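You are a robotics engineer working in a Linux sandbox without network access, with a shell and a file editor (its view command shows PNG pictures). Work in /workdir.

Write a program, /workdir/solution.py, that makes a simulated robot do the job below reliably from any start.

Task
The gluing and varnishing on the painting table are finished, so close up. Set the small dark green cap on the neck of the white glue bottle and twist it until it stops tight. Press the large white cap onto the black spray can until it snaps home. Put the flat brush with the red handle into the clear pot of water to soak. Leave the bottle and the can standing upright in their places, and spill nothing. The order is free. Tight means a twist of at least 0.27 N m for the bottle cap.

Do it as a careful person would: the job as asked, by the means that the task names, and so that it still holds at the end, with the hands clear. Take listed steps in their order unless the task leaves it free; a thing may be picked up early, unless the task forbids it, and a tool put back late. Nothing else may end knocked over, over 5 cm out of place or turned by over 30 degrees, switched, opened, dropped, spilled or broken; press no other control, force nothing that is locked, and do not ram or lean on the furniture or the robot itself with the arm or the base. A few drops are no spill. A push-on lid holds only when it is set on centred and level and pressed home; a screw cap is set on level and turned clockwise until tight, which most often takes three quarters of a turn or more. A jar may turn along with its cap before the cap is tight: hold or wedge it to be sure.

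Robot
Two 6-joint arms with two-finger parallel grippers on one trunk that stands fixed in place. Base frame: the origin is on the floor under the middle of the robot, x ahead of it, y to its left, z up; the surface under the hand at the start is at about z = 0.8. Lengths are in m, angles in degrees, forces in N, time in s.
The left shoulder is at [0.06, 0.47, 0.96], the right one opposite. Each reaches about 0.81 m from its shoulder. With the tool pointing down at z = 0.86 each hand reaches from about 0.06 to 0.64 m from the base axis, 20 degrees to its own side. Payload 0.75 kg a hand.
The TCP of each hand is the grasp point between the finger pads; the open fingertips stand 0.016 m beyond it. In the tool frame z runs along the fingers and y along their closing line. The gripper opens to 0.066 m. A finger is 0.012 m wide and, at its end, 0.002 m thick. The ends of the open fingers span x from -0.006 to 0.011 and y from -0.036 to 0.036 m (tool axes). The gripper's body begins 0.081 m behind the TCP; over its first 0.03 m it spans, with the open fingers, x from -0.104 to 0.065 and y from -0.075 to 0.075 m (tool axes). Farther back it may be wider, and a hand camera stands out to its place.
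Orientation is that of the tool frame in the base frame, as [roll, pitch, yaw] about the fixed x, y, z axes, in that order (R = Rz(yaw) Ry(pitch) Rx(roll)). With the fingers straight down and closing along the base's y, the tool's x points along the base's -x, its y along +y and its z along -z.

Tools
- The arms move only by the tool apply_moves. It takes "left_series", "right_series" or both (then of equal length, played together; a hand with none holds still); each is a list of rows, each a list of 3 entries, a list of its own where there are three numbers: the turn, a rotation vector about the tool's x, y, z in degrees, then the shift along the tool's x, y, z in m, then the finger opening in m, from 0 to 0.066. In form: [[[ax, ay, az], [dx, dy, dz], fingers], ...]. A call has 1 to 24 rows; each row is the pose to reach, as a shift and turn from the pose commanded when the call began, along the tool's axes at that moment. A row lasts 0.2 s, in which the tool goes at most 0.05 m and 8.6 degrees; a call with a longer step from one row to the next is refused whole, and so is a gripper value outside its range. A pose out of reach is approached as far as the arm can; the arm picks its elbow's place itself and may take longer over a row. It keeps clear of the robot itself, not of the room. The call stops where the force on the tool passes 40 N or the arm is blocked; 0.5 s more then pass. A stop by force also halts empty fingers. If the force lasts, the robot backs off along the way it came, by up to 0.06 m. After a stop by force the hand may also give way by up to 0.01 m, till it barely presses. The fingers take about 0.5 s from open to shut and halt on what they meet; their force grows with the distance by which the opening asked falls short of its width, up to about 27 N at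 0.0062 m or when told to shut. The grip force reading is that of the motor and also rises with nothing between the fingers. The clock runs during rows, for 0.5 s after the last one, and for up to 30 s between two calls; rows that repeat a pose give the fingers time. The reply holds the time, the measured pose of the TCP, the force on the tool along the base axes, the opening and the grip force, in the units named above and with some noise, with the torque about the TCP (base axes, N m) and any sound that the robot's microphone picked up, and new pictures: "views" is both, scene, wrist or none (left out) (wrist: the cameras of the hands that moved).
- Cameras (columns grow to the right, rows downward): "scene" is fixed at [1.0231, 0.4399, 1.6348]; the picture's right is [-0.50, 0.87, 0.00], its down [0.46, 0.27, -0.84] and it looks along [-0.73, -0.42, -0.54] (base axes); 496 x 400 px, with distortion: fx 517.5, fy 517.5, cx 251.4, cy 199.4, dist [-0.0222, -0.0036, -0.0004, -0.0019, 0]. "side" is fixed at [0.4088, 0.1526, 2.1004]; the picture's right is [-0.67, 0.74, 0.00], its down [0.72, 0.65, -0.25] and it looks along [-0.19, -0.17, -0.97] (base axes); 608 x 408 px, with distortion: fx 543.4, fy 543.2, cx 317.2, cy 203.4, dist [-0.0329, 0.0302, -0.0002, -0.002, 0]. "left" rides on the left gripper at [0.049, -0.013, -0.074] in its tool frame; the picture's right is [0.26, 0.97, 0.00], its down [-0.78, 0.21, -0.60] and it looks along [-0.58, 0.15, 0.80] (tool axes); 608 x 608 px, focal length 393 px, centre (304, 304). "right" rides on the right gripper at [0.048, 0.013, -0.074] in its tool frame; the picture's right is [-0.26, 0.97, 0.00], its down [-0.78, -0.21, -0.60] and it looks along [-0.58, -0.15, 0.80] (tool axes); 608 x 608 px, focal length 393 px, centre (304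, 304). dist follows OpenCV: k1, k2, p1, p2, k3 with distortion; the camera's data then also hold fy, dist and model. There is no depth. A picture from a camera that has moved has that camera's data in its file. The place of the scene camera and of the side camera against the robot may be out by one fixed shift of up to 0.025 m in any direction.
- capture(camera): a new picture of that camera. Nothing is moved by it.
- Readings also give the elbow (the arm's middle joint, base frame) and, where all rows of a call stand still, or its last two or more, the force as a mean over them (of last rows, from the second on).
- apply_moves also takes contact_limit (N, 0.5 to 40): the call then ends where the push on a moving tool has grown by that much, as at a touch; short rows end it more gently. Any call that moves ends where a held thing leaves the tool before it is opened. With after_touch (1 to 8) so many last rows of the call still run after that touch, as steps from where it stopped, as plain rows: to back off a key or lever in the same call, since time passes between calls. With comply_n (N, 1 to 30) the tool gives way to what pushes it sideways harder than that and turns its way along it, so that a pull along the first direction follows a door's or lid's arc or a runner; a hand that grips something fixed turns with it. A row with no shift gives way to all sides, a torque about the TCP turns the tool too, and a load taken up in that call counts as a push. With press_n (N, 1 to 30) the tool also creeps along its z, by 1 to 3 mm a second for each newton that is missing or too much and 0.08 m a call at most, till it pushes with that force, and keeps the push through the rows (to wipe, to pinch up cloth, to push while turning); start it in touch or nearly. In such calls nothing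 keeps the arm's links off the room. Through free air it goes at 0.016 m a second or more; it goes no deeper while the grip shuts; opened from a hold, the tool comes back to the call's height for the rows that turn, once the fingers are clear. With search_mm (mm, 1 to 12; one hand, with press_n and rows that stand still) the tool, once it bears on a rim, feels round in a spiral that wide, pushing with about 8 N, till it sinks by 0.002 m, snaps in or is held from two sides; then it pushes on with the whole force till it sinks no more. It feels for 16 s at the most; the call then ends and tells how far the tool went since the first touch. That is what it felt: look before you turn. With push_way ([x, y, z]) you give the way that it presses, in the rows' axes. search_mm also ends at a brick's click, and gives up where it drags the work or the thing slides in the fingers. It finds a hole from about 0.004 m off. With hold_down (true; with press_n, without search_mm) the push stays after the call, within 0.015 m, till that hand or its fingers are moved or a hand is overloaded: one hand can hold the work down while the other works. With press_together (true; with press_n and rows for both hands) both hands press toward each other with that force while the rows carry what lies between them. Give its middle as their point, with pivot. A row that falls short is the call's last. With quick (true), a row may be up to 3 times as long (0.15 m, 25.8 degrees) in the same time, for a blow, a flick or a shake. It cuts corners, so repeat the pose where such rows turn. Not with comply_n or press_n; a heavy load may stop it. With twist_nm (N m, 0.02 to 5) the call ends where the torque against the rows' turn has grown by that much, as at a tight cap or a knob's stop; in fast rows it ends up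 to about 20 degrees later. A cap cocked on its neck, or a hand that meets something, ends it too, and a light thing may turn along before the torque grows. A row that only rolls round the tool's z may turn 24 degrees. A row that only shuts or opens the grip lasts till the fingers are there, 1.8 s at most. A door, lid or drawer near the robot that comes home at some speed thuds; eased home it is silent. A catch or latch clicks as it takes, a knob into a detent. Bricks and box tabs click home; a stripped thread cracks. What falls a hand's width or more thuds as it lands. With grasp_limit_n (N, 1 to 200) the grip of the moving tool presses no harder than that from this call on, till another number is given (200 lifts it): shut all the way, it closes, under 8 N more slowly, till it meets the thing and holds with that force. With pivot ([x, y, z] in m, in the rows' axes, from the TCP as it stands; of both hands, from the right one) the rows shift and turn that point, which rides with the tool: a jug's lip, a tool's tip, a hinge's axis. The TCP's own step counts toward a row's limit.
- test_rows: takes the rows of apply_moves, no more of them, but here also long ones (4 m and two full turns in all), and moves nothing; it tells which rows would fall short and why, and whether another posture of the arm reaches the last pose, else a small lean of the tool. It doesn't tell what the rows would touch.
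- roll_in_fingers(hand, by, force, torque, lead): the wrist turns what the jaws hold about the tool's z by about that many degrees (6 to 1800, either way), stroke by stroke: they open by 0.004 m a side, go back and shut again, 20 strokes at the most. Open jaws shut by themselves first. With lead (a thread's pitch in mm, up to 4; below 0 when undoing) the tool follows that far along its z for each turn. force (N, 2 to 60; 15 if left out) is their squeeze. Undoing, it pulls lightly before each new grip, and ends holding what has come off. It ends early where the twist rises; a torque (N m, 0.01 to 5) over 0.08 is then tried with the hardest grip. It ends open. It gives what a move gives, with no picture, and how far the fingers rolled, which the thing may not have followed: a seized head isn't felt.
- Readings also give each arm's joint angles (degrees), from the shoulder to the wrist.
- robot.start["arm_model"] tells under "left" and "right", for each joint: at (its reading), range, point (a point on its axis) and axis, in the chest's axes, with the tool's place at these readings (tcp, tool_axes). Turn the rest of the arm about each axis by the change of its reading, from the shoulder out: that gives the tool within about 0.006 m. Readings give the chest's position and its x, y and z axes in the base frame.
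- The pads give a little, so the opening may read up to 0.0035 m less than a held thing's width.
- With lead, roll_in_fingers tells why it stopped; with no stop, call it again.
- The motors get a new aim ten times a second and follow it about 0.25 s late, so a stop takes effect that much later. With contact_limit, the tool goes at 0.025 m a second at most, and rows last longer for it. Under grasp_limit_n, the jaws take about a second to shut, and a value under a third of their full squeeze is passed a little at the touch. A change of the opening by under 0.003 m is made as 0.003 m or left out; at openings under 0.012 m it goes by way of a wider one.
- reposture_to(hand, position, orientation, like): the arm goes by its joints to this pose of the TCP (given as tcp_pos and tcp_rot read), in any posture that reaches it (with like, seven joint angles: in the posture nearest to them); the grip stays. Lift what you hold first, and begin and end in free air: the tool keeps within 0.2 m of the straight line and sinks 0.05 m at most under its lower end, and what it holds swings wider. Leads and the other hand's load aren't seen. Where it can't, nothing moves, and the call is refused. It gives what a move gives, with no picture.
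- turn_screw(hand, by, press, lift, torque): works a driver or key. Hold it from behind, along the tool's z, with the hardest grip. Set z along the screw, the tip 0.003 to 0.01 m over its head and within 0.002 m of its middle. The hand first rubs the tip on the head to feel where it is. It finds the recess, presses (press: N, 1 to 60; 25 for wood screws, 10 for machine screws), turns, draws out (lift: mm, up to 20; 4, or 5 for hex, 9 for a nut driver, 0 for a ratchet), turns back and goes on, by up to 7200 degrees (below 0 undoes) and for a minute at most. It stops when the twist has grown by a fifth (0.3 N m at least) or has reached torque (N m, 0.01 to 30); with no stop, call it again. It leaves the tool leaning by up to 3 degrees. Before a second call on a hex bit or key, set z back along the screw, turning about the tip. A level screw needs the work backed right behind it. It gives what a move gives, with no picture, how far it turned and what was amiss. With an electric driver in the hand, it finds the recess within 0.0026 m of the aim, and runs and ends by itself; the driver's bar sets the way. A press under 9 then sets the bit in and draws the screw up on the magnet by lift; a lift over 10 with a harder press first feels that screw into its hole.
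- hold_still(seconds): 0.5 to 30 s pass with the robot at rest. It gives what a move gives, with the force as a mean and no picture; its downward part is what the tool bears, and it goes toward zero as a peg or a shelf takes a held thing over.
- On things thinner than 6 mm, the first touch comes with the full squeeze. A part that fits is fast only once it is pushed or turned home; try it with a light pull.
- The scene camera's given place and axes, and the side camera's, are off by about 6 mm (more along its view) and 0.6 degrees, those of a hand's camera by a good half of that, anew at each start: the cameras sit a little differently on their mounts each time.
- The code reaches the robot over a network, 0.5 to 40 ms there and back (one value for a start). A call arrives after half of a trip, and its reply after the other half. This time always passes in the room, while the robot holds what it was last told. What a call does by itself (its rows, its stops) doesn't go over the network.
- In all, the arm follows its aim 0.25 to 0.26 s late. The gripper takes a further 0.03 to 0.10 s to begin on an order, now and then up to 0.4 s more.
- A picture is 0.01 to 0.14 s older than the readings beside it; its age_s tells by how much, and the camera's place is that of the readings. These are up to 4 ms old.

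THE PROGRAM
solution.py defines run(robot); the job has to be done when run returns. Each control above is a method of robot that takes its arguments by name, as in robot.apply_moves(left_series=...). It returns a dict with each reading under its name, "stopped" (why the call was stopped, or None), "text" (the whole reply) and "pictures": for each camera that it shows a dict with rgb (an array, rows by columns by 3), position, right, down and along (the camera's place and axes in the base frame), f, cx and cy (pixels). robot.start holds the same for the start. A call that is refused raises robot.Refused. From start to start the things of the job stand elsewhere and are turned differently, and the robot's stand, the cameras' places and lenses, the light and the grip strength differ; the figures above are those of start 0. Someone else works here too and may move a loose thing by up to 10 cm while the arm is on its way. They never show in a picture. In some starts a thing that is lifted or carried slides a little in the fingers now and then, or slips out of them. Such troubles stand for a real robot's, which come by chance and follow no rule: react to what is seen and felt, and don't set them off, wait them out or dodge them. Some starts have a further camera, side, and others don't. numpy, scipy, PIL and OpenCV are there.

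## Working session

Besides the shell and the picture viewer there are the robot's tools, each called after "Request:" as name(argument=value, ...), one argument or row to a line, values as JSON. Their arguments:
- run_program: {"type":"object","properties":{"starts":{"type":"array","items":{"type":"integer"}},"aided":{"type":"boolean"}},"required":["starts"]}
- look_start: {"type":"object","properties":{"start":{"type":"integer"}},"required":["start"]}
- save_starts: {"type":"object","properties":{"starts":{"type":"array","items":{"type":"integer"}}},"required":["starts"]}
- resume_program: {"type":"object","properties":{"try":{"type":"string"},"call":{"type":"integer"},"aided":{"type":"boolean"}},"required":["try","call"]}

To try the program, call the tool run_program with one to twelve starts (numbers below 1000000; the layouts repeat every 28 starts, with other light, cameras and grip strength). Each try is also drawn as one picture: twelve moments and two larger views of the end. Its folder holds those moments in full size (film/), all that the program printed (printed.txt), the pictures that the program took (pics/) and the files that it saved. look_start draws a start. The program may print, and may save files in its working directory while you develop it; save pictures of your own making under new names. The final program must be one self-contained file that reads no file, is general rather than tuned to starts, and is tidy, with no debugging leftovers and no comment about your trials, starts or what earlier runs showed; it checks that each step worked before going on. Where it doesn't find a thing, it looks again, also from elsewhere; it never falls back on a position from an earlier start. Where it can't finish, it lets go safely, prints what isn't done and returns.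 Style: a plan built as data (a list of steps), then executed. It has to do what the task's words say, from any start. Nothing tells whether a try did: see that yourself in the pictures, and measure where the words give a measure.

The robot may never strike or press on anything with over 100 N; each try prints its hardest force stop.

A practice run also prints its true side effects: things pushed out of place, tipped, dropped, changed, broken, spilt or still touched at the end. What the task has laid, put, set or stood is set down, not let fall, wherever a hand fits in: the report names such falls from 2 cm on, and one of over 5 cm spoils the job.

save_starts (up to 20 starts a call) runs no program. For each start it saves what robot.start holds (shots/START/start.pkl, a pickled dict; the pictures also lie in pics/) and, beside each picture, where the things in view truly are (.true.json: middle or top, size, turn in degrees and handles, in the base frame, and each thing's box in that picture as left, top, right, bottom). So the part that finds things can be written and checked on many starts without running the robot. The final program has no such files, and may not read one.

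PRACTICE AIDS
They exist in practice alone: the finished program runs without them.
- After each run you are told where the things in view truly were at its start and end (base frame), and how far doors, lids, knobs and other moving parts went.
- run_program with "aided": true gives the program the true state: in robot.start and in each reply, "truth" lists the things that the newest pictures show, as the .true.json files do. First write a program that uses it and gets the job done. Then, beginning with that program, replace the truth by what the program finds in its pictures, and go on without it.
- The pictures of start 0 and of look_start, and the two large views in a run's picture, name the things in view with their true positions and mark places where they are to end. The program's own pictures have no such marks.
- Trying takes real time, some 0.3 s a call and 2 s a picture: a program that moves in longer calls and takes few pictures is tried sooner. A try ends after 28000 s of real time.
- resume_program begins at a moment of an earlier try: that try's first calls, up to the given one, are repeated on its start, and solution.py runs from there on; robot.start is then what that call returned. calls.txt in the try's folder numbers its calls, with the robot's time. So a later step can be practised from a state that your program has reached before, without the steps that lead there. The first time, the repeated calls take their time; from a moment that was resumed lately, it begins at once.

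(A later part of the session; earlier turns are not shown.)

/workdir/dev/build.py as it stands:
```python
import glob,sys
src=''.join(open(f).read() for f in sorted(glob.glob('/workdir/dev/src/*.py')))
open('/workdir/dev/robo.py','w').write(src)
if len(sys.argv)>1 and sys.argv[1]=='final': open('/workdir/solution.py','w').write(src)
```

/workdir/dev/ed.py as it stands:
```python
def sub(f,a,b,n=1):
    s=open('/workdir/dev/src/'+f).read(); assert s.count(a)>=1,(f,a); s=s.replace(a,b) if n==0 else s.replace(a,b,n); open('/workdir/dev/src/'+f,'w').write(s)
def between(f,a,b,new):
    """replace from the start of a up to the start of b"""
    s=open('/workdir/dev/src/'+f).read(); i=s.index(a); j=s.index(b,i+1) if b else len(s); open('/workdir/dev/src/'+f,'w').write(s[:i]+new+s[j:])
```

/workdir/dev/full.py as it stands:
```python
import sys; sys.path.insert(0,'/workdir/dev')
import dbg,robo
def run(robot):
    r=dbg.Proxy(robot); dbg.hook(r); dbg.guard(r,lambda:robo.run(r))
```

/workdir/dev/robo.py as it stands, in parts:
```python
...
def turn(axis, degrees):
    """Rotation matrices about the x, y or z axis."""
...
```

Request:
run_program(
  starts=[88,84],
  aided=true,
)

```text
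start 88: the program ran to its end; ended at 151 s after 87 calls; force stops 0; side effects: glue/cap is still touched; picture: runs/035_start88/film.png
truly, at the start (base frame, m): glue bottle middle [0.4, 0.054, 0.878], turned -131.0 degrees; spray can middle [0.468, -0.268, 0.905], turned 172.0 degrees; small brush middle [0.292, -0.032, 0.805], turned -67.0 degrees; brush pot middle [0.452, -0.129, 0.86], turned -79.0 degrees; spray nozzle middle [0.468, -0.268, 1.022], slid to -0.0 (shut 0.0, open 0.003); spray can cap middle [0.36, -0.31, 0.827], turned -90.0 degrees; bottle cap middle [0.34, 0.13, 0.809], turned -90.0 degrees
truly, at the end (base frame, m): glue bottle middle [0.399, 0.055, 0.894], turned -132.0 degrees; spray can middle [0.468, -0.268, 0.905], turned 172.0 degrees; small brush middle [0.292, -0.032, 0.805], turned -67.0 degrees; brush pot middle [0.452, -0.129, 0.86], turned -79.0 degrees; bottle cap middle [0.399, 0.056, 0.973], turned -130.0 degrees; spray nozzle middle [0.468, -0.268, 1.022], slid to -0.0 (shut 0.0, open 0.003); spray can cap middle [0.36, -0.31, 0.827], turned -90.0 degrees
truly, parts that move: spray nozzle slides from 0 (shut) to 3 (open) mm: -0 at the start, -0 to -0 on the way, -0 at the end

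start 84: the program ran to its end; ended at 774 s after 486 calls; force stops 0; side effects: glue was pushed out of place; glue/cap is still touched; picture: runs/035_start84/film.png
truly, at the start (base frame, m): glue bottle middle [0.346, 0.194, 0.878], turned 95.0 degrees; spray can middle [0.325, -0.206, 0.905], turned 14.0 degrees; small brush middle [0.27, -0.053, 0.805], turned -90.0 degrees; brush pot middle [0.364, -0.086, 0.86], turned -105.0 degrees; spray nozzle middle [0.325, -0.206, 1.022], slid to -0.0 (shut 0.0, open 0.003); bottle cap middle [0.29, 0.13, 0.809], turned -90.0 degrees; spray can cap middle [0.31, -0.31, 0.827], turned -90.0 degrees
truly, at the end (base frame, m): glue bottle middle [0.306, 0.235, 0.898], turned 138.0 degrees; spray can middle [0.325, -0.206, 0.905], turned 14.0 degrees; small brush middle [0.27, -0.053, 0.805], turned -90.0 degrees; brush pot middle [0.364, -0.086, 0.86], turned -105.0 degrees; bottle cap middle [0.305, 0.236, 0.976], turned -145.0 degrees; spray nozzle middle [0.325, -0.206, 1.022], slid to -0.0 (shut 0.0, open 0.003); spray can cap middle [0.31, -0.31, 0.827], turned -90.0 degrees
truly, parts that move: spray nozzle slides from 0 (shut) to 3 (open) mm: -0 at the start, -0 to -0 on the way, -0 at the end
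```

```bash
cd /workdir/runs; for d in 035*; do echo $d; grep -E '\*\*|Error|Trouble' $d/dev.txt | cut -c4- | sort -k2,2n -k6,6n | cut -c1-170; done
```

```text
035_start84
 ** abort
 ** 0 [-1.0, 0.0, 95.0] 1.0 out [[-2, 1, 89], [-2, 1, 87], [-2, 1, 87]] ([0.325, 0.214, 0.878], 109.0, 0) ([0.325, 0.214, 0.878], 109.0, 0)
 ** 0 [0.0, 1.0, 93.0] 1.0 IN  [[1, 1, 87], [0, 1, 78]] ([0.321, 0.216, 0.878], 120.0, 0) ([0.321, 0.216, 0.879], 120.0, 1)
 ** 0 [-1.0, -1.0, 94.0] 1.4 out [[-1, -1, 89], [-2, -1, 88], [-1, -1, 88]] ([0.324, 0.214, 0.878], 109.0, 0) ([0.324, 0.214, 0.878], 109.0, 0)
 ** 0 [1.0, -1.0, 94.0] 1.4 IN  [[2, -1, 88], [0, 0, 80]] ([0.337, 0.199, 0.878], 105.0, 0) ([0.338, 0.199, 0.878], 104.0, 0)
 ** 0 [-2.0, 0.0, 94.0] 2.0 out [[-2, -1, 89], [-1, -1, 88], [-1, -1, 88]] ([0.346, 0.194, 0.878], 95.0, 0) ([0.346, 0.194, 0.878], 95.0, 0)
 ** 0 [0.0, 2.0, 95.0] 2.0 out [[1, 1, 91], [0, 1, 88], [0, 1, 88]] ([0.332, 0.206, 0.878], 105.0, 0) ([0.332, 0.206, 0.878], 105.0, 0)
 ** 0 [0.0, 2.0, 96.0] 2.0 IN  [[2, 0, 92], [1, 0, 85], [0, 0, 79]] ([0.308, 0.226, 0.878], 128.0, 0) ([0.31, 0.226, 0.878], 129.0, 0)
 ** 0 [2.0, 0.0, 95.0] 2.0 out [[2, 0, 91], [2, 0, 87], [2, 0, 87]] ([0.325, 0.214, 0.878], 110.0, 0) ([0.325, 0.214, 0.878], 110.0, 0)
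 ** 0 [-1.0, 2.0, 94.0] 2.2 out [[-1, 2, 89], [-1, 2, 88], [-1, 2, 88]] ([0.332, 0.205, 0.878], 105.0, 0) ([0.332, 0.205, 0.878], 105.0, 0)
 ** 0 [1.0, 2.0, 94.0] 2.2 out [[2, 1, 90], [2, 1, 87], [2, 1, 87]] ([0.322, 0.215, 0.878], 117.0, 0) ([0.322, 0.215, 0.878], 117.0, 0)
 ** 0 [2.0, -1.0, 94.0] 2.2 out [[5, -2, 90], [5, -2, 87], [5, -2, 87]] ([0.335, 0.205, 0.878], 104.0, 0) ([0.335, 0.205, 0.878], 104.0, 0)
 ** 0 [1.0, 3.0, 93.0] 3.2 out [[2, 1, 89], [2, 1, 87], [2, 1, 87]] ([0.323, 0.214, 0.878], 114.0, 0) ([0.323, 0.214, 0.878], 114.0, 0)
 ** 1 [-1.0, -1.0, 94.0] 1.4 out [[0, -3, 91], [1, -5, 88], [3, -7, 89]] ([0.332, 0.204, 0.878], 105.0, 0) ([0.33, 0.207, 0.879], 106.0, 2)
 ** 1 [-1.0, -1.0, 95.0] 1.4 out [[-1, 0, 89], [0, -3, 88], [3, -5, 88]] ([0.335, 0.205, 0.878], 104.0, 0) ([0.333, 0.209, 0.879], 110.0, 2)
 ** 1 [-1.0, -1.0, 95.0] 1.4 out [[1, -4, 88], [5, -4, 87], [8, -2, 88]] ([0.333, 0.206, 0.878], 105.0, 0) ([0.328, 0.206, 0.879], 106.0, 3)
 ** 1 [-1.0, 1.0, 94.0] 1.4 IN  [[0, 0, 92], [0, 0, 81]] ([0.325, 0.214, 0.878], 110.0, 0) ([0.325, 0.214, 0.878], 110.0, 0)
 ** 1 [-1.0, -2.0, 94.0] 2.2 out [[-1, -2, 88], [2, -3, 88], [3, -3, 87]] ([0.323, 0.214, 0.878], 114.0, 0) ([0.32, 0.215, 0.879], 117.0, 1)
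 ** 1 [-1.0, -2.0, 95.0] 2.2 IN  [[0, -2, 89], [-1, -1, 86], [0, 1, 78]] ([0.315, 0.221, 0.878], 120.0, 0) ([0.315, 0.219, 0.879], 128.0, 1)
 ** 1 [-1.0, 2.0, 94.0] 2.2 IN  [[1, 0, 90], [1, 0, 81]] ([0.332, 0.205, 0.878], 105.0, 0) ([0.332, 0.205, 0.878], 105.0, 0)
 ** 1 [-2.0, -1.0, 93.0] 2.2 out [[-1, -3, 89], [1, -3, 87], [3, -3, 87]] ([0.325, 0.214, 0.878], 109.0, 0) ([0.323, 0.214, 0.879], 110.0, 1)
 ** 1 [1.0, -2.0, 94.0] 2.2 out [[2, -2, 88], [6, -2, 88], [8, 0, 87]] ([0.325, 0.214, 0.878], 109.0, 0) ([0.322, 0.213, 0.879], 114.0, 1)
 ** 1 [1.0, -2.0, 94.0] 2.2 out [[3, -3, 89], [6, -3, 88], [8, -3, 87]] ([0.322, 0.215, 0.878], 117.0, 0) ([0.32, 0.216, 0.879], 121.0, 1)
 ** 1 [2.0, 2.0, 93.0] 2.8 out [[5, 2, 92], [6, 3, 87], [8, 7, 86]] ([0.346, 0.194, 0.878], 95.0, 0) ([0.344, 0.189, 0.879], 105.0, 2)
 ** 1 [0.0, -3.0, 94.0] 3.0 out [[0, -3, 90], [2, -4, 88], [3, -4, 87]] ([0.304, 0.233, 0.878], 129.0, 0) ([0.302, 0.235, 0.879], 135.0, 1)
 ** 2 [-1.0, -1.0, 95.0] 1.4 out [[-3, 0, 89], [-4, -1, 88], [-3, -1, 88]] ([0.325, 0.214, 0.878], 110.0, 0) ([0.326, 0.214, 0.878], 110.0, 0)
 ** 2 [1.0, -1.0, 94.0] 1.4 out [[-1, -2, 88], [-1, -2, 88], [-1, -2, 88]] ([0.321, 0.216, 0.878], 121.0, 0) ([0.321, 0.216, 0.878], 121.0, 0)
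 ** 2 [1.0, -1.0, 95.0] 1.4 IN  [[0, -1, 89], [0, 0, 81]] ([0.309, 0.226, 0.878], 128.0, 0) ([0.308, 0.226, 0.878], 128.0, 0)
 ** 2 [1.0, 1.0, 94.0] 1.4 IN  [[1, 2, 88], [-1, 1, 85], [0, 0, 79]] ([0.303, 0.235, 0.878], 135.0, 0) ([0.303, 0.236, 0.878], 138.0, 0)
 ** 2 [0.0, -2.0, 96.0] 2.0 out [[0, -2, 91], [0, -2, 87], [0, -2, 87]] ([0.332, 0.205, 0.878], 105.0, 0) ([0.332, 0.205, 0.878], 105.0, 0)
 ** 2 [0.0, 2.0, 94.0] 2.0 IN  [[1, 1, 89], [0, 0, 81]] ([0.343, 0.191, 0.878], 105.0, 0) ([0.342, 0.193, 0.878], 105.0, 0)
 ** 2 [-2.0, -1.0, 93.0] 2.2 out [[-3, -2, 89], [-3, -2, 88], [-2, -3, 88]] ([0.324, 0.214, 0.878], 110.0, 0) ([0.324, 0.214, 0.878], 109.0, 0)
 ** 2 [-2.0, 1.0, 94.0] 2.2 out [[-3, 1, 89], [-2, 1, 88], [-3, 1, 87]] ([0.323, 0.214, 0.878], 114.0, 0) ([0.323, 0.214, 0.878], 114.0, 0)
 ** 2 [1.0, 2.0, 94.0] 2.2 IN  [[2, 0, 91], [1, 0, 81]] ([0.332, 0.205, 0.878], 105.0, 0) ([0.332, 0.206, 0.878], 105.0, 0)
 ** 2 [1.0, 2.0, 94.0] 2.2 out [[0, 3, 89], [0, 2, 87], [0, 2, 87]] ([0.322, 0.215, 0.878], 117.0, 0) ([0.322, 0.215, 0.878], 117.0, 0)
 ** 2 [-3.0, 0.0, 94.0] 3.0 out [[-3, 0, 89], [-3, 0, 88], [-3, -1, 88]] ([0.335, 0.205, 0.878], 104.0, 0) ([0.335, 0.205, 0.878], 104.0, 0)
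 ** 2 [2.0, 3.0, 93.0] 3.6 IN  [[-1, 3, 88], [1, 1, 78]] ([0.332, 0.21, 0.88], 110.0, 4) ([0.331, 0.212, 0.879], 109.0, 1)
035_start88
 ** abort
 ** 0 [-2.0, 0.0, 92.0] 2.0 out [[-3, 1, 87], [-3, 1, 87], [-3, 1, 87]] ([0.4, 0.054, 0.878], -131.0, 0) ([0.4, 0.054, 0.878], -131.0, 0)
 ** 1 [1.0, 2.0, 99.0] 2.2 IN  [[1, 0, 82]] ([0.4, 0.054, 0.878], -131.0, 0) ([0.4, 0.054, 0.878], -131.0, 0)
 ** 2 [-1.0, 2.0, 95.0] 2.2 IN  [[-1, 1, 87], [-1, 1, 78]] ([0.4, 0.054, 0.878], -131.0, 0) ([0.399, 0.055, 0.879], -132.0, 1)
```

```bash
cd /workdir/dev; python - <<'E'
from ed import *
between('7_job.py','NECK_SHIFTS =','BRUSH_LEANS',"NECK_SHIFTS = [turn('z', 137.5 * k) @ [0.0009 * k ** 0.5, 0, 0] for k in range(14)]  # a search spiral\n")
E
python build.py; cp full.py ../solution.py; OMP_NUM_THREADS=1 timeout 500 python kin.py 1 2 5 14 17 22 | cut -c1-150
```

```text
1 | 9s | brush [0. 0.] dip 22 | bring_bottle 5s | shift [-0.02 -0.04] | can cap:r t9 w65 r25 | brush:r t20 w17 r22 | bottle:l t0 w24 r50 | bottle cap:
2 | 15s | brush [0. 0.] dip 22 | bring_bottle 11s | shift [-0.06 -0.14] | can cap:r t9 w65 r29 | brush:r t19 w17 r29 | V(pot 1.00 0.13 24) | bottle:l 
5 | 8s | brush [0.04 0.04] dip 30 | shift [-0.02 -0.14] | can cap:r t15 w65 r25 | brush:l t0 w25 r30 | brush:l t9 w16 r25 | V(pot 1.00 0.16 40) | bott
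14 | 6s | brush [-0.02  0.  ] dip 23 | shift [-0.02  0.06] | can cap:r t15 w65 r26 | brush:l t39 w25 r18 | brush:r t0 w17 r20 | V(pot 1.00 0.10 50) | 
17 | 9s | brush [0. 0.] dip 32 | bring_bottle 4s | shift [-0.02 -0.02] | can cap:r t9 w65 r47 | brush:l t19 w16 r29 | V(pot 1.00 0.20 0) | bottle:l t0
22 | 16s | brush [0.   0.12] dip 23 | bring_bottle 10s | shift [-0.1 -0.1] | can cap:r t14 w65 r14 | brush:l t0 w25 r29 | brush:l t10 w17 r22 | V(pot 
```

Request:
run_program(
  starts=[104,107,109,111,99,101,47,61,64,113,114,117],
  aided=true,
)

```text
start 104: the program ran to its end; ended at 446 s after 282 calls; force stops 0; side effects: none; picture: runs/036_start104/film.png
truly, at the start (base frame, m): glue bottle middle [0.457, 0.194, 0.878], turned -48.0 degrees; spray can middle [0.459, -0.193, 0.905], turned 5.0 degrees; small brush middle [0.311, -0.117, 0.805], turned 53.0 degrees; brush pot middle [0.454, -0.002, 0.86], turned 72.0 degrees; spray nozzle middle [0.459, -0.193, 1.022], slid to -0.0 (shut 0.0, open 0.003); bottle cap middle [0.34, 0.18, 0.809], turned -90.0 degrees; spray can cap middle [0.36, -0.26, 0.827], turned -90.0 degrees
truly, at the end (base frame, m): glue bottle middle [0.457, 0.196, 0.878], turned -51.0 degrees; spray can middle [0.458, -0.192, 0.905], turned 5.0 degrees; small brush middle [0.473, 0.011, 0.894], turned -145.0 degrees; brush pot middle [0.454, -0.002, 0.86], turned 72.0 degrees; spray can cap middle [0.458, -0.192, 1.016], turned -42.0 degrees; spray nozzle middle [0.458, -0.192, 1.022], slid to -0.0 (shut 0.0, open 0.003); bottle cap middle [0.457, 0.196, 0.951], turned 51.0 degrees
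truly, parts that move: spray nozzle slides from 0 (shut) to 3 (open) mm: -0 at the start, -0 to -0 on the way, -0 at the end
The painting table is closed up.

start 107: the program ran to its end; ended at 517 s after 306 calls; force stops 0; side effects: none; picture: runs/036_start107/film.png
truly, at the start (base frame, m): glue bottle middle [0.43, 0.081, 0.878], turned 84.0 degrees; spray can middle [0.466, -0.232, 0.905], turned -168.0 degrees; small brush middle [0.286, -0.073, 0.805], turned 118.0 degrees; brush pot middle [0.441, -0.108, 0.86], turned -152.0 degrees; spray nozzle middle [0.466, -0.232, 1.022], slid to -0.0 (shut 0.0, open 0.003); spray can cap middle [0.36, -0.26, 0.827], turned -90.0 degrees; bottle cap middle [0.34, 0.18, 0.809], turned -90.0 degrees
truly, at the end (base frame, m): glue bottle middle [0.433, 0.082, 0.878], turned 83.0 degrees; spray can middle [0.466, -0.232, 0.905], turned -168.0 degrees; small brush middle [0.468, -0.109, 0.896], turned 178.0 degrees; brush pot middle [0.441, -0.108, 0.86], turned -152.0 degrees; spray can cap middle [0.466, -0.232, 1.016], turned -124.0 degrees; spray nozzle middle [0.466, -0.232, 1.022], slid to -0.0 (shut 0.0, open 0.003); bottle cap middle [0.433, 0.082, 0.951], turned 125.0 degrees
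truly, parts that move: spray nozzle slides from 0 (shut) to 3 (open) mm: -0 at the start, -0 to -0 on the way, -0 at the end
Trouble while trying to put the brush into the pot: stopped in row 6 (right hand): the held thing left the tool; the commanded pose is now the measured one.
The painting table is closed up.

start 109: the program ran to its end; ended at 1033 s after 540 calls; force stops 0; side effects: none; picture: runs/036_start109/film.png
truly, at the start (base frame, m): glue bottle middle [0.419, 0.208, 0.878], turned -30.0 degrees; spray can middle [0.381, -0.153, 0.905], turned 68.0 degrees; small brush middle [0.314, 0.046, 0.805], turned -53.0 degrees; brush pot middle [0.454, 0.002, 0.86], turned -98.0 degrees; spray nozzle middle [0.381, -0.153, 1.022], slid to -0.0 (shut 0.0, open 0.003); bottle cap middle [0.34, 0.18, 0.809], turned -90.0 degrees; spray can cap middle [0.36, -0.26, 0.827], turned -90.0 degrees
truly, at the end (base frame, m): glue bottle middle [0.421, 0.209, 0.878], turned -29.0 degrees; spray can middle [0.375, -0.147, 0.905], turned 68.0 degrees; small brush middle [0.472, -0.021, 0.898], turned 128.0 degrees; brush pot middle [0.454, 0.002, 0.86], turned -98.0 degrees; spray can cap middle [0.375, -0.147, 1.016], turned -84.0 degrees; spray nozzle middle [0.375, -0.147, 1.022], slid to -0.0 (shut 0.0, open 0.003); bottle cap middle [0.421, 0.209, 0.951], turned 123.0 degrees
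truly, parts that move: spray nozzle slides from 0 (shut) to 3 (open) mm: -0 at the start, -0 to -0 on the way, -0 at the end
Trouble while trying to press the white cap onto the spray can: the can cap did not stay on.
Trouble while trying to press the white cap onto the spray can: did not find the can cap.
Trouble while trying to press the white cap onto the spray can: did not find the can cap.
Trouble while trying to press the white cap onto the spray can: did not find the can cap.
Trouble while trying to press the white cap onto the spray can: did not find the can cap.
Trouble while trying to press the white cap onto the spray can: did not find the can cap.
Trouble while trying to put the brush into the pot: the brush is not where it was.
Trouble while trying to put the brush into the pot: stopped in row 9 (left hand): the held thing left the tool; the commanded pose is now the measured one.
Not done: press the white cap onto the spray can.

start 111: the program ran to its end; ended at 572 s after 358 calls; force stops 0; side effects: none; picture: runs/036_start111/film.png
truly, at the start (base frame, m): glue bottle middle [0.409, 0.252, 0.878], turned -137.0 degrees; spray can middle [0.415, -0.23, 0.905], turned -10.0 degrees; small brush middle [0.261, -0.044, 0.805], turned 101.0 degrees; brush pot middle [0.38, -0.029, 0.86], turned 46.0 degrees; spray nozzle middle [0.415, -0.23, 1.022], slid to -0.0 (shut 0.0, open 0.003); spray can cap middle [0.31, -0.26, 0.827], turned -90.0 degrees; bottle cap middle [0.29, 0.18, 0.809], turned -90.0 degrees
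truly, at the end (base frame, m): glue bottle middle [0.408, 0.253, 0.878], turned -137.0 degrees; spray can middle [0.415, -0.23, 0.905], turned -10.0 degrees; small brush middle [0.398, -0.007, 0.898], turned -125.0 degrees; brush pot middle [0.38, -0.029, 0.86], turned 46.0 degrees; spray can cap middle [0.415, -0.23, 1.016], turned -124.0 degrees; spray nozzle middle [0.415, -0.23, 1.022], slid to -0.0 (shut 0.0, open 0.003); bottle cap middle [0.408, 0.253, 0.951], turned 109.0 degrees
truly, parts that move: spray nozzle slides from 0 (shut) to 3 (open) mm: -0 at the start, -0 to -0 on the way, -0 at the end
Trouble while trying to put the brush into the pot: the brush is not where it was.
The painting table is closed up.

start 99: the program ran to its end; ended at 483 s after 292 calls; force stops 0; side effects: none; picture: runs/036_start99/film.png
truly, at the start (base frame, m): glue bottle middle [0.414, 0.191, 0.878], turned -122.0 degrees; spray can middle [0.394, -0.207, 0.905], turned 86.0 degrees; small brush middle [0.243, -0.078, 0.805], turned -87.0 degrees; brush pot middle [0.362, -0.04, 0.86], turned 64.0 degrees; spray nozzle middle [0.394, -0.207, 1.022], slid to -0.0 (shut 0.0, open 0.003); spray can cap middle [0.31, -0.26, 0.827], turned -90.0 degrees; bottle cap middle [0.29, 0.18, 0.809], turned -90.0 degrees
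truly, at the end (base frame, m): glue bottle middle [0.416, 0.191, 0.878], turned -122.0 degrees; spray can middle [0.394, -0.207, 0.905], turned 86.0 degrees; small brush middle [0.377, -0.022, 0.894], turned -134.0 degrees; brush pot middle [0.362, -0.04, 0.86], turned 64.0 degrees; spray can cap middle [0.394, -0.207, 1.016], turned -39.0 degrees; spray nozzle middle [0.394, -0.207, 1.022], slid to -0.0 (shut 0.0, open 0.003); bottle cap middle [0.416, 0.191, 0.951], turned 110.0 degrees
truly, parts that move: spray nozzle slides from 0 (shut) to 3 (open) mm: -0 at the start, -0 to -0 on the way, -0 at the end
The painting table is closed up.

start 101: the program ran to its end; ended at 485 s after 308 calls; force stops 0; side effects: none; picture: runs/036_start101/film.png
truly, at the start (base frame, m): glue bottle middle [0.394, 0.174, 0.878], turned 144.0 degrees; spray can middle [0.381, -0.137, 0.905], turned 122.0 degrees; small brush middle [0.249, -0.15, 0.805], turned -69.0 degrees; brush pot middle [0.385, -0.001, 0.86], turned -15.0 degrees; spray nozzle middle [0.381, -0.137, 1.022], slid to -0.0 (shut 0.0, open 0.003); spray can cap middle [0.31, -0.31, 0.827], turned -90.0 degrees; bottle cap middle [0.29, 0.13, 0.809], turned -90.0 degrees
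truly, at the end (base frame, m): glue bottle middle [0.393, 0.175, 0.878], turned 140.0 degrees; spray can middle [0.381, -0.137, 0.905], turned 122.0 degrees; small brush middle [0.388, -0.023, 0.893], turned 104.0 degrees; brush pot middle [0.385, -0.001, 0.86], turned -15.0 degrees; spray can cap middle [0.381, -0.137, 1.016], turned -81.0 degrees; spray nozzle middle [0.381, -0.137, 1.022], slid to -0.0 (shut 0.0, open 0.003); bottle cap middle [0.393, 0.175, 0.951], turned -10.0 degrees
truly, parts that move: spray nozzle slides from 0 (shut) to 3 (open) mm: -0 at the start, -0 to -0 on the way, -0 at the end
The painting table is closed up.

start 47: the program ran to its end; ended at 635 s after 373 calls; force stops 0; side effects: none; picture: runs/036_start47/film.png
truly, at the start (base frame, m): glue bottle middle [0.484, 0.021, 0.878], turned -132.0 degrees; spray can middle [0.387, -0.221, 0.905], turned 23.0 degrees; small brush middle [0.313, -0.068, 0.805], turned -99.0 degrees; brush pot middle [0.472, -0.097, 0.86], turned -148.0 degrees; spray nozzle middle [0.387, -0.221, 1.022], slid to -0.0 (shut 0.0, open 0.003); bottle cap middle [0.39, 0.13, 0.809], turned -90.0 degrees; spray can cap middle [0.41, -0.31, 0.827], turned -90.0 degrees
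truly, at the end (base frame, m): glue bottle middle [0.483, 0.025, 0.878], turned -132.0 degrees; spray can middle [0.386, -0.221, 0.905], turned 24.0 degrees; small brush middle [0.484, -0.1, 0.887], turned 173.0 degrees; brush pot middle [0.472, -0.097, 0.86], turned -148.0 degrees; spray can cap middle [0.386, -0.221, 1.016], turned -103.0 degrees; spray nozzle middle [0.386, -0.221, 1.022], slid to -0.0 (shut 0.0, open 0.003); bottle cap middle [0.483, 0.025, 0.951], turned 98.0 degrees
truly, parts that move: spray nozzle slides from 0 (shut) to 3 (open) mm: -0 at the start, -0 to -0 on the way, -0 at the end
Trouble while trying to press the white cap onto the spray can: the can cap did not snap home.
The painting table is closed up.

start 61: the program ran to its end; ended at 553 s after 329 calls; force stops 0; side effects: none; picture: runs/036_start61/film.png
truly, at the start (base frame, m): glue bottle middle [0.424, 0.248, 0.878], turned -2.0 degrees; spray can middle [0.301, -0.168, 0.905], turned 130.0 degrees; small brush middle [0.356, 0.06, 0.805], turned 179.0 degrees; brush pot middle [0.413, -0.035, 0.86], turned 14.0 degrees; spray nozzle middle [0.301, -0.168, 1.022], slid to -0.0 (shut 0.0, open 0.003); bottle cap middle [0.34, 0.18, 0.809], turned -90.0 degrees; spray can cap middle [0.36, -0.26, 0.827], turned -90.0 degrees
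truly, at the end (base frame, m): glue bottle middle [0.423, 0.249, 0.878], turned 0.0 degrees; spray can middle [0.301, -0.168, 0.905], turned 130.0 degrees; small brush middle [0.434, -0.054, 0.896], turned 134.0 degrees; brush pot middle [0.413, -0.035, 0.86], turned 14.0 degrees; spray can cap middle [0.301, -0.168, 1.016], turned -113.0 degrees; bottle cap middle [0.423, 0.249, 0.951], turned 52.0 degrees
truly, parts that move: spray nozzle slides from 0 (shut) to 3 (open) mm: -0 at the start, -0 to -0 on the way, -0 at the end
Trouble while trying to put the brush into the pot: the brush is not where it was.
The painting table is closed up.

start 64: the program ran to its end; ended at 587 s after 304 calls; force stops 0; side effects: none; picture: runs/036_start64/film.png
truly, at the start (base frame, m): glue bottle middle [0.391, 0.112, 0.878], turned -96.0 degrees; spray can middle [0.463, -0.127, 0.905], turned -136.0 degrees; small brush middle [0.321, -0.095, 0.805], turned -110.0 degrees; brush pot middle [0.446, -0.002, 0.86], turned 99.0 degrees; spray nozzle middle [0.463, -0.127, 1.022], slid to -0.0 (shut 0.0, open 0.003); spray can cap middle [0.36, -0.26, 0.827], turned -90.0 degrees; bottle cap middle [0.34, 0.18, 0.809], turned -90.0 degrees
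truly, at the end (base frame, m): glue bottle middle [0.391, 0.114, 0.878], turned -99.0 degrees; spray can middle [0.463, -0.127, 0.905], turned -136.0 degrees; small brush middle [0.47, -0.015, 0.896], turned 145.0 degrees; brush pot middle [0.446, -0.002, 0.86], turned 99.0 degrees; spray can cap middle [0.463, -0.127, 1.016], turned -85.0 degrees; spray nozzle middle [0.463, -0.127, 1.022], slid to -0.0 (shut 0.0, open 0.003); bottle cap middle [0.391, 0.114, 0.951], turned 120.0 degrees
truly, parts that move: spray nozzle slides from 0 (shut) to 3 (open) mm: -0 at the start, -0 to -0 on the way, -0 at the end
Trouble while trying to put the brush into the pot: the brush is not where it was.
Trouble while trying to put the brush into the pot: stopped in row 6 (left hand): the held thing left the tool; the commanded pose is now the measured one.
The painting table is closed up.

start 113: the program ran to its end; ended at 473 s after 291 calls; force stops 0; side effects: none; picture: runs/036_start113/film.png
truly, at the start (base frame, m): glue bottle middle [0.396, 0.223, 0.878], turned 85.0 degrees; spray can middle [0.415, -0.164, 0.905], turned -87.0 degrees; small brush middle [0.321, -0.005, 0.805], turned 90.0 degrees; brush pot middle [0.404, 0.009, 0.86], turned -3.0 degrees; spray nozzle middle [0.415, -0.164, 1.022], slid to -0.0 (shut 0.0, open 0.003); bottle cap middle [0.29, 0.18, 0.809], turned -90.0 degrees; spray can cap middle [0.31, -0.26, 0.827], turned -90.0 degrees
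truly, at the end (base frame, m): glue bottle middle [0.398, 0.224, 0.878], turned 82.0 degrees; spray can middle [0.416, -0.164, 0.905], turned -87.0 degrees; small brush middle [0.423, 0.022, 0.894], turned -145.0 degrees; brush pot middle [0.404, 0.009, 0.86], turned -3.0 degrees; bottle cap middle [0.398, 0.224, 0.951], turned 123.0 degrees; spray can cap middle [0.416, -0.164, 1.016], turned -60.0 degrees; spray nozzle middle [0.416, -0.164, 1.022], slid to -0.0 (shut 0.0, open 0.003)
truly, parts that move: spray nozzle slides from 0 (shut) to 3 (open) mm: -0 at the start, -0 to -0 on the way, -0 at the end
The painting table is closed up.

start 114: the program ran to its end; ended at 472 s after 293 calls; force stops 0; side effects: none; picture: runs/036_start114/film.png
truly, at the start (base frame, m): glue bottle middle [0.427, 0.229, 0.878], turned 172.0 degrees; spray can middle [0.464, -0.196, 0.905], turned 35.0 degrees; small brush middle [0.31, 0.044, 0.805], turned 71.0 degrees; brush pot middle [0.435, 0.003, 0.86], turned -16.0 degrees; spray nozzle middle [0.464, -0.196, 1.022], slid to -0.0 (shut 0.0, open 0.003); bottle cap middle [0.34, 0.18, 0.809], turned -90.0 degrees; spray can cap middle [0.36, -0.26, 0.827], turned -90.0 degrees
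truly, at the end (base frame, m): glue bottle middle [0.427, 0.229, 0.878], turned 163.0 degrees; spray can middle [0.464, -0.196, 0.905], turned 35.0 degrees; small brush middle [0.444, 0.028, 0.896], turned -114.0 degrees; brush pot middle [0.435, 0.003, 0.86], turned -16.0 degrees; bottle cap middle [0.427, 0.229, 0.951], turned 74.0 degrees; spray can cap middle [0.464, -0.196, 1.016], turned -127.0 degrees; spray nozzle middle [0.464, -0.196, 1.022], slid to -0.0 (shut 0.0, open 0.003)
truly, parts that move: spray nozzle slides from 0 (shut) to 3 (open) mm: -0 at the start, -0 to -0 on the way, -0 at the end
The painting table is closed up.

start 117: the program ran to its end; ended at 834 s after 516 calls; force stops 0; side effects: none; picture: runs/036_start117/film.png
truly, at the start (base frame, m): glue bottle middle [0.424, 0.248, 0.878], turned -2.0 degrees; spray can middle [0.301, -0.168, 0.905], turned 130.0 degrees; small brush middle [0.356, 0.06, 0.805], turned 179.0 degrees; brush pot middle [0.413, -0.035, 0.86], turned 14.0 degrees; spray nozzle middle [0.301, -0.168, 1.022], slid to -0.0 (shut 0.0, open 0.003); bottle cap middle [0.34, 0.18, 0.809], turned -90.0 degrees; spray can cap middle [0.36, -0.26, 0.827], turned -90.0 degrees
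truly, at the end (base frame, m): glue bottle middle [0.427, 0.248, 0.878], turned -2.0 degrees; spray can middle [0.302, -0.168, 0.905], turned 128.0 degrees; small brush middle [0.42, -0.058, 0.894], turned 98.0 degrees; brush pot middle [0.413, -0.035, 0.86], turned 14.0 degrees; spray can cap middle [0.302, -0.168, 1.016], turned 79.0 degrees; spray nozzle middle [0.302, -0.168, 1.022], slid to -0.0 (shut 0.0, open 0.003); bottle cap middle [0.427, 0.248, 0.951], turned 69.0 degrees
truly, parts that move: spray nozzle slides from 0 (shut) to 3 (open) mm: -0 at the start, -0 to -0 on the way, -0 at the end
Trouble while trying to press the white cap onto the spray can: the can cap did not snap home.
Trouble while trying to press the white cap onto the spray can: the can cap did not snap home.
The painting table is closed up.
```

```bash
cd /workdir/dev; wc -l src/*.py; cat build.py; cat full.py; ls /workdir/runs | tail -15
```

```text
  125 src/1_geometry.py
  405 src/2_arm.py
  132 src/3_vision.py
   88 src/4_calibration.py
  179 src/5_things.py
  313 src/6_scene.py
  336 src/7_job.py
   52 src/8_plan.py
 1630 total
import glob,sys
src=''.join(open(f).read() for f in sorted(glob.glob('/workdir/dev/src/*.py')))
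open('/workdir/dev/robo.py','w').write(src)
if len(sys.argv)>1 and sys.argv[1]=='final': open('/workdir/solution.py','w').write(src)
import sys; sys.path.insert(0,'/workdir/dev')
import dbg,robo
def run(robot):
    r=dbg.Proxy(robot); dbg.hook(r); dbg.guard(r,lambda:robo.run(r))
034_start99
035_start84
035_start88
036_start101
036_start104
036_start107
036_start109
036_start111
036_start113
036_start114
036_start117
036_start47
036_start61
036_start64
036_start99
```

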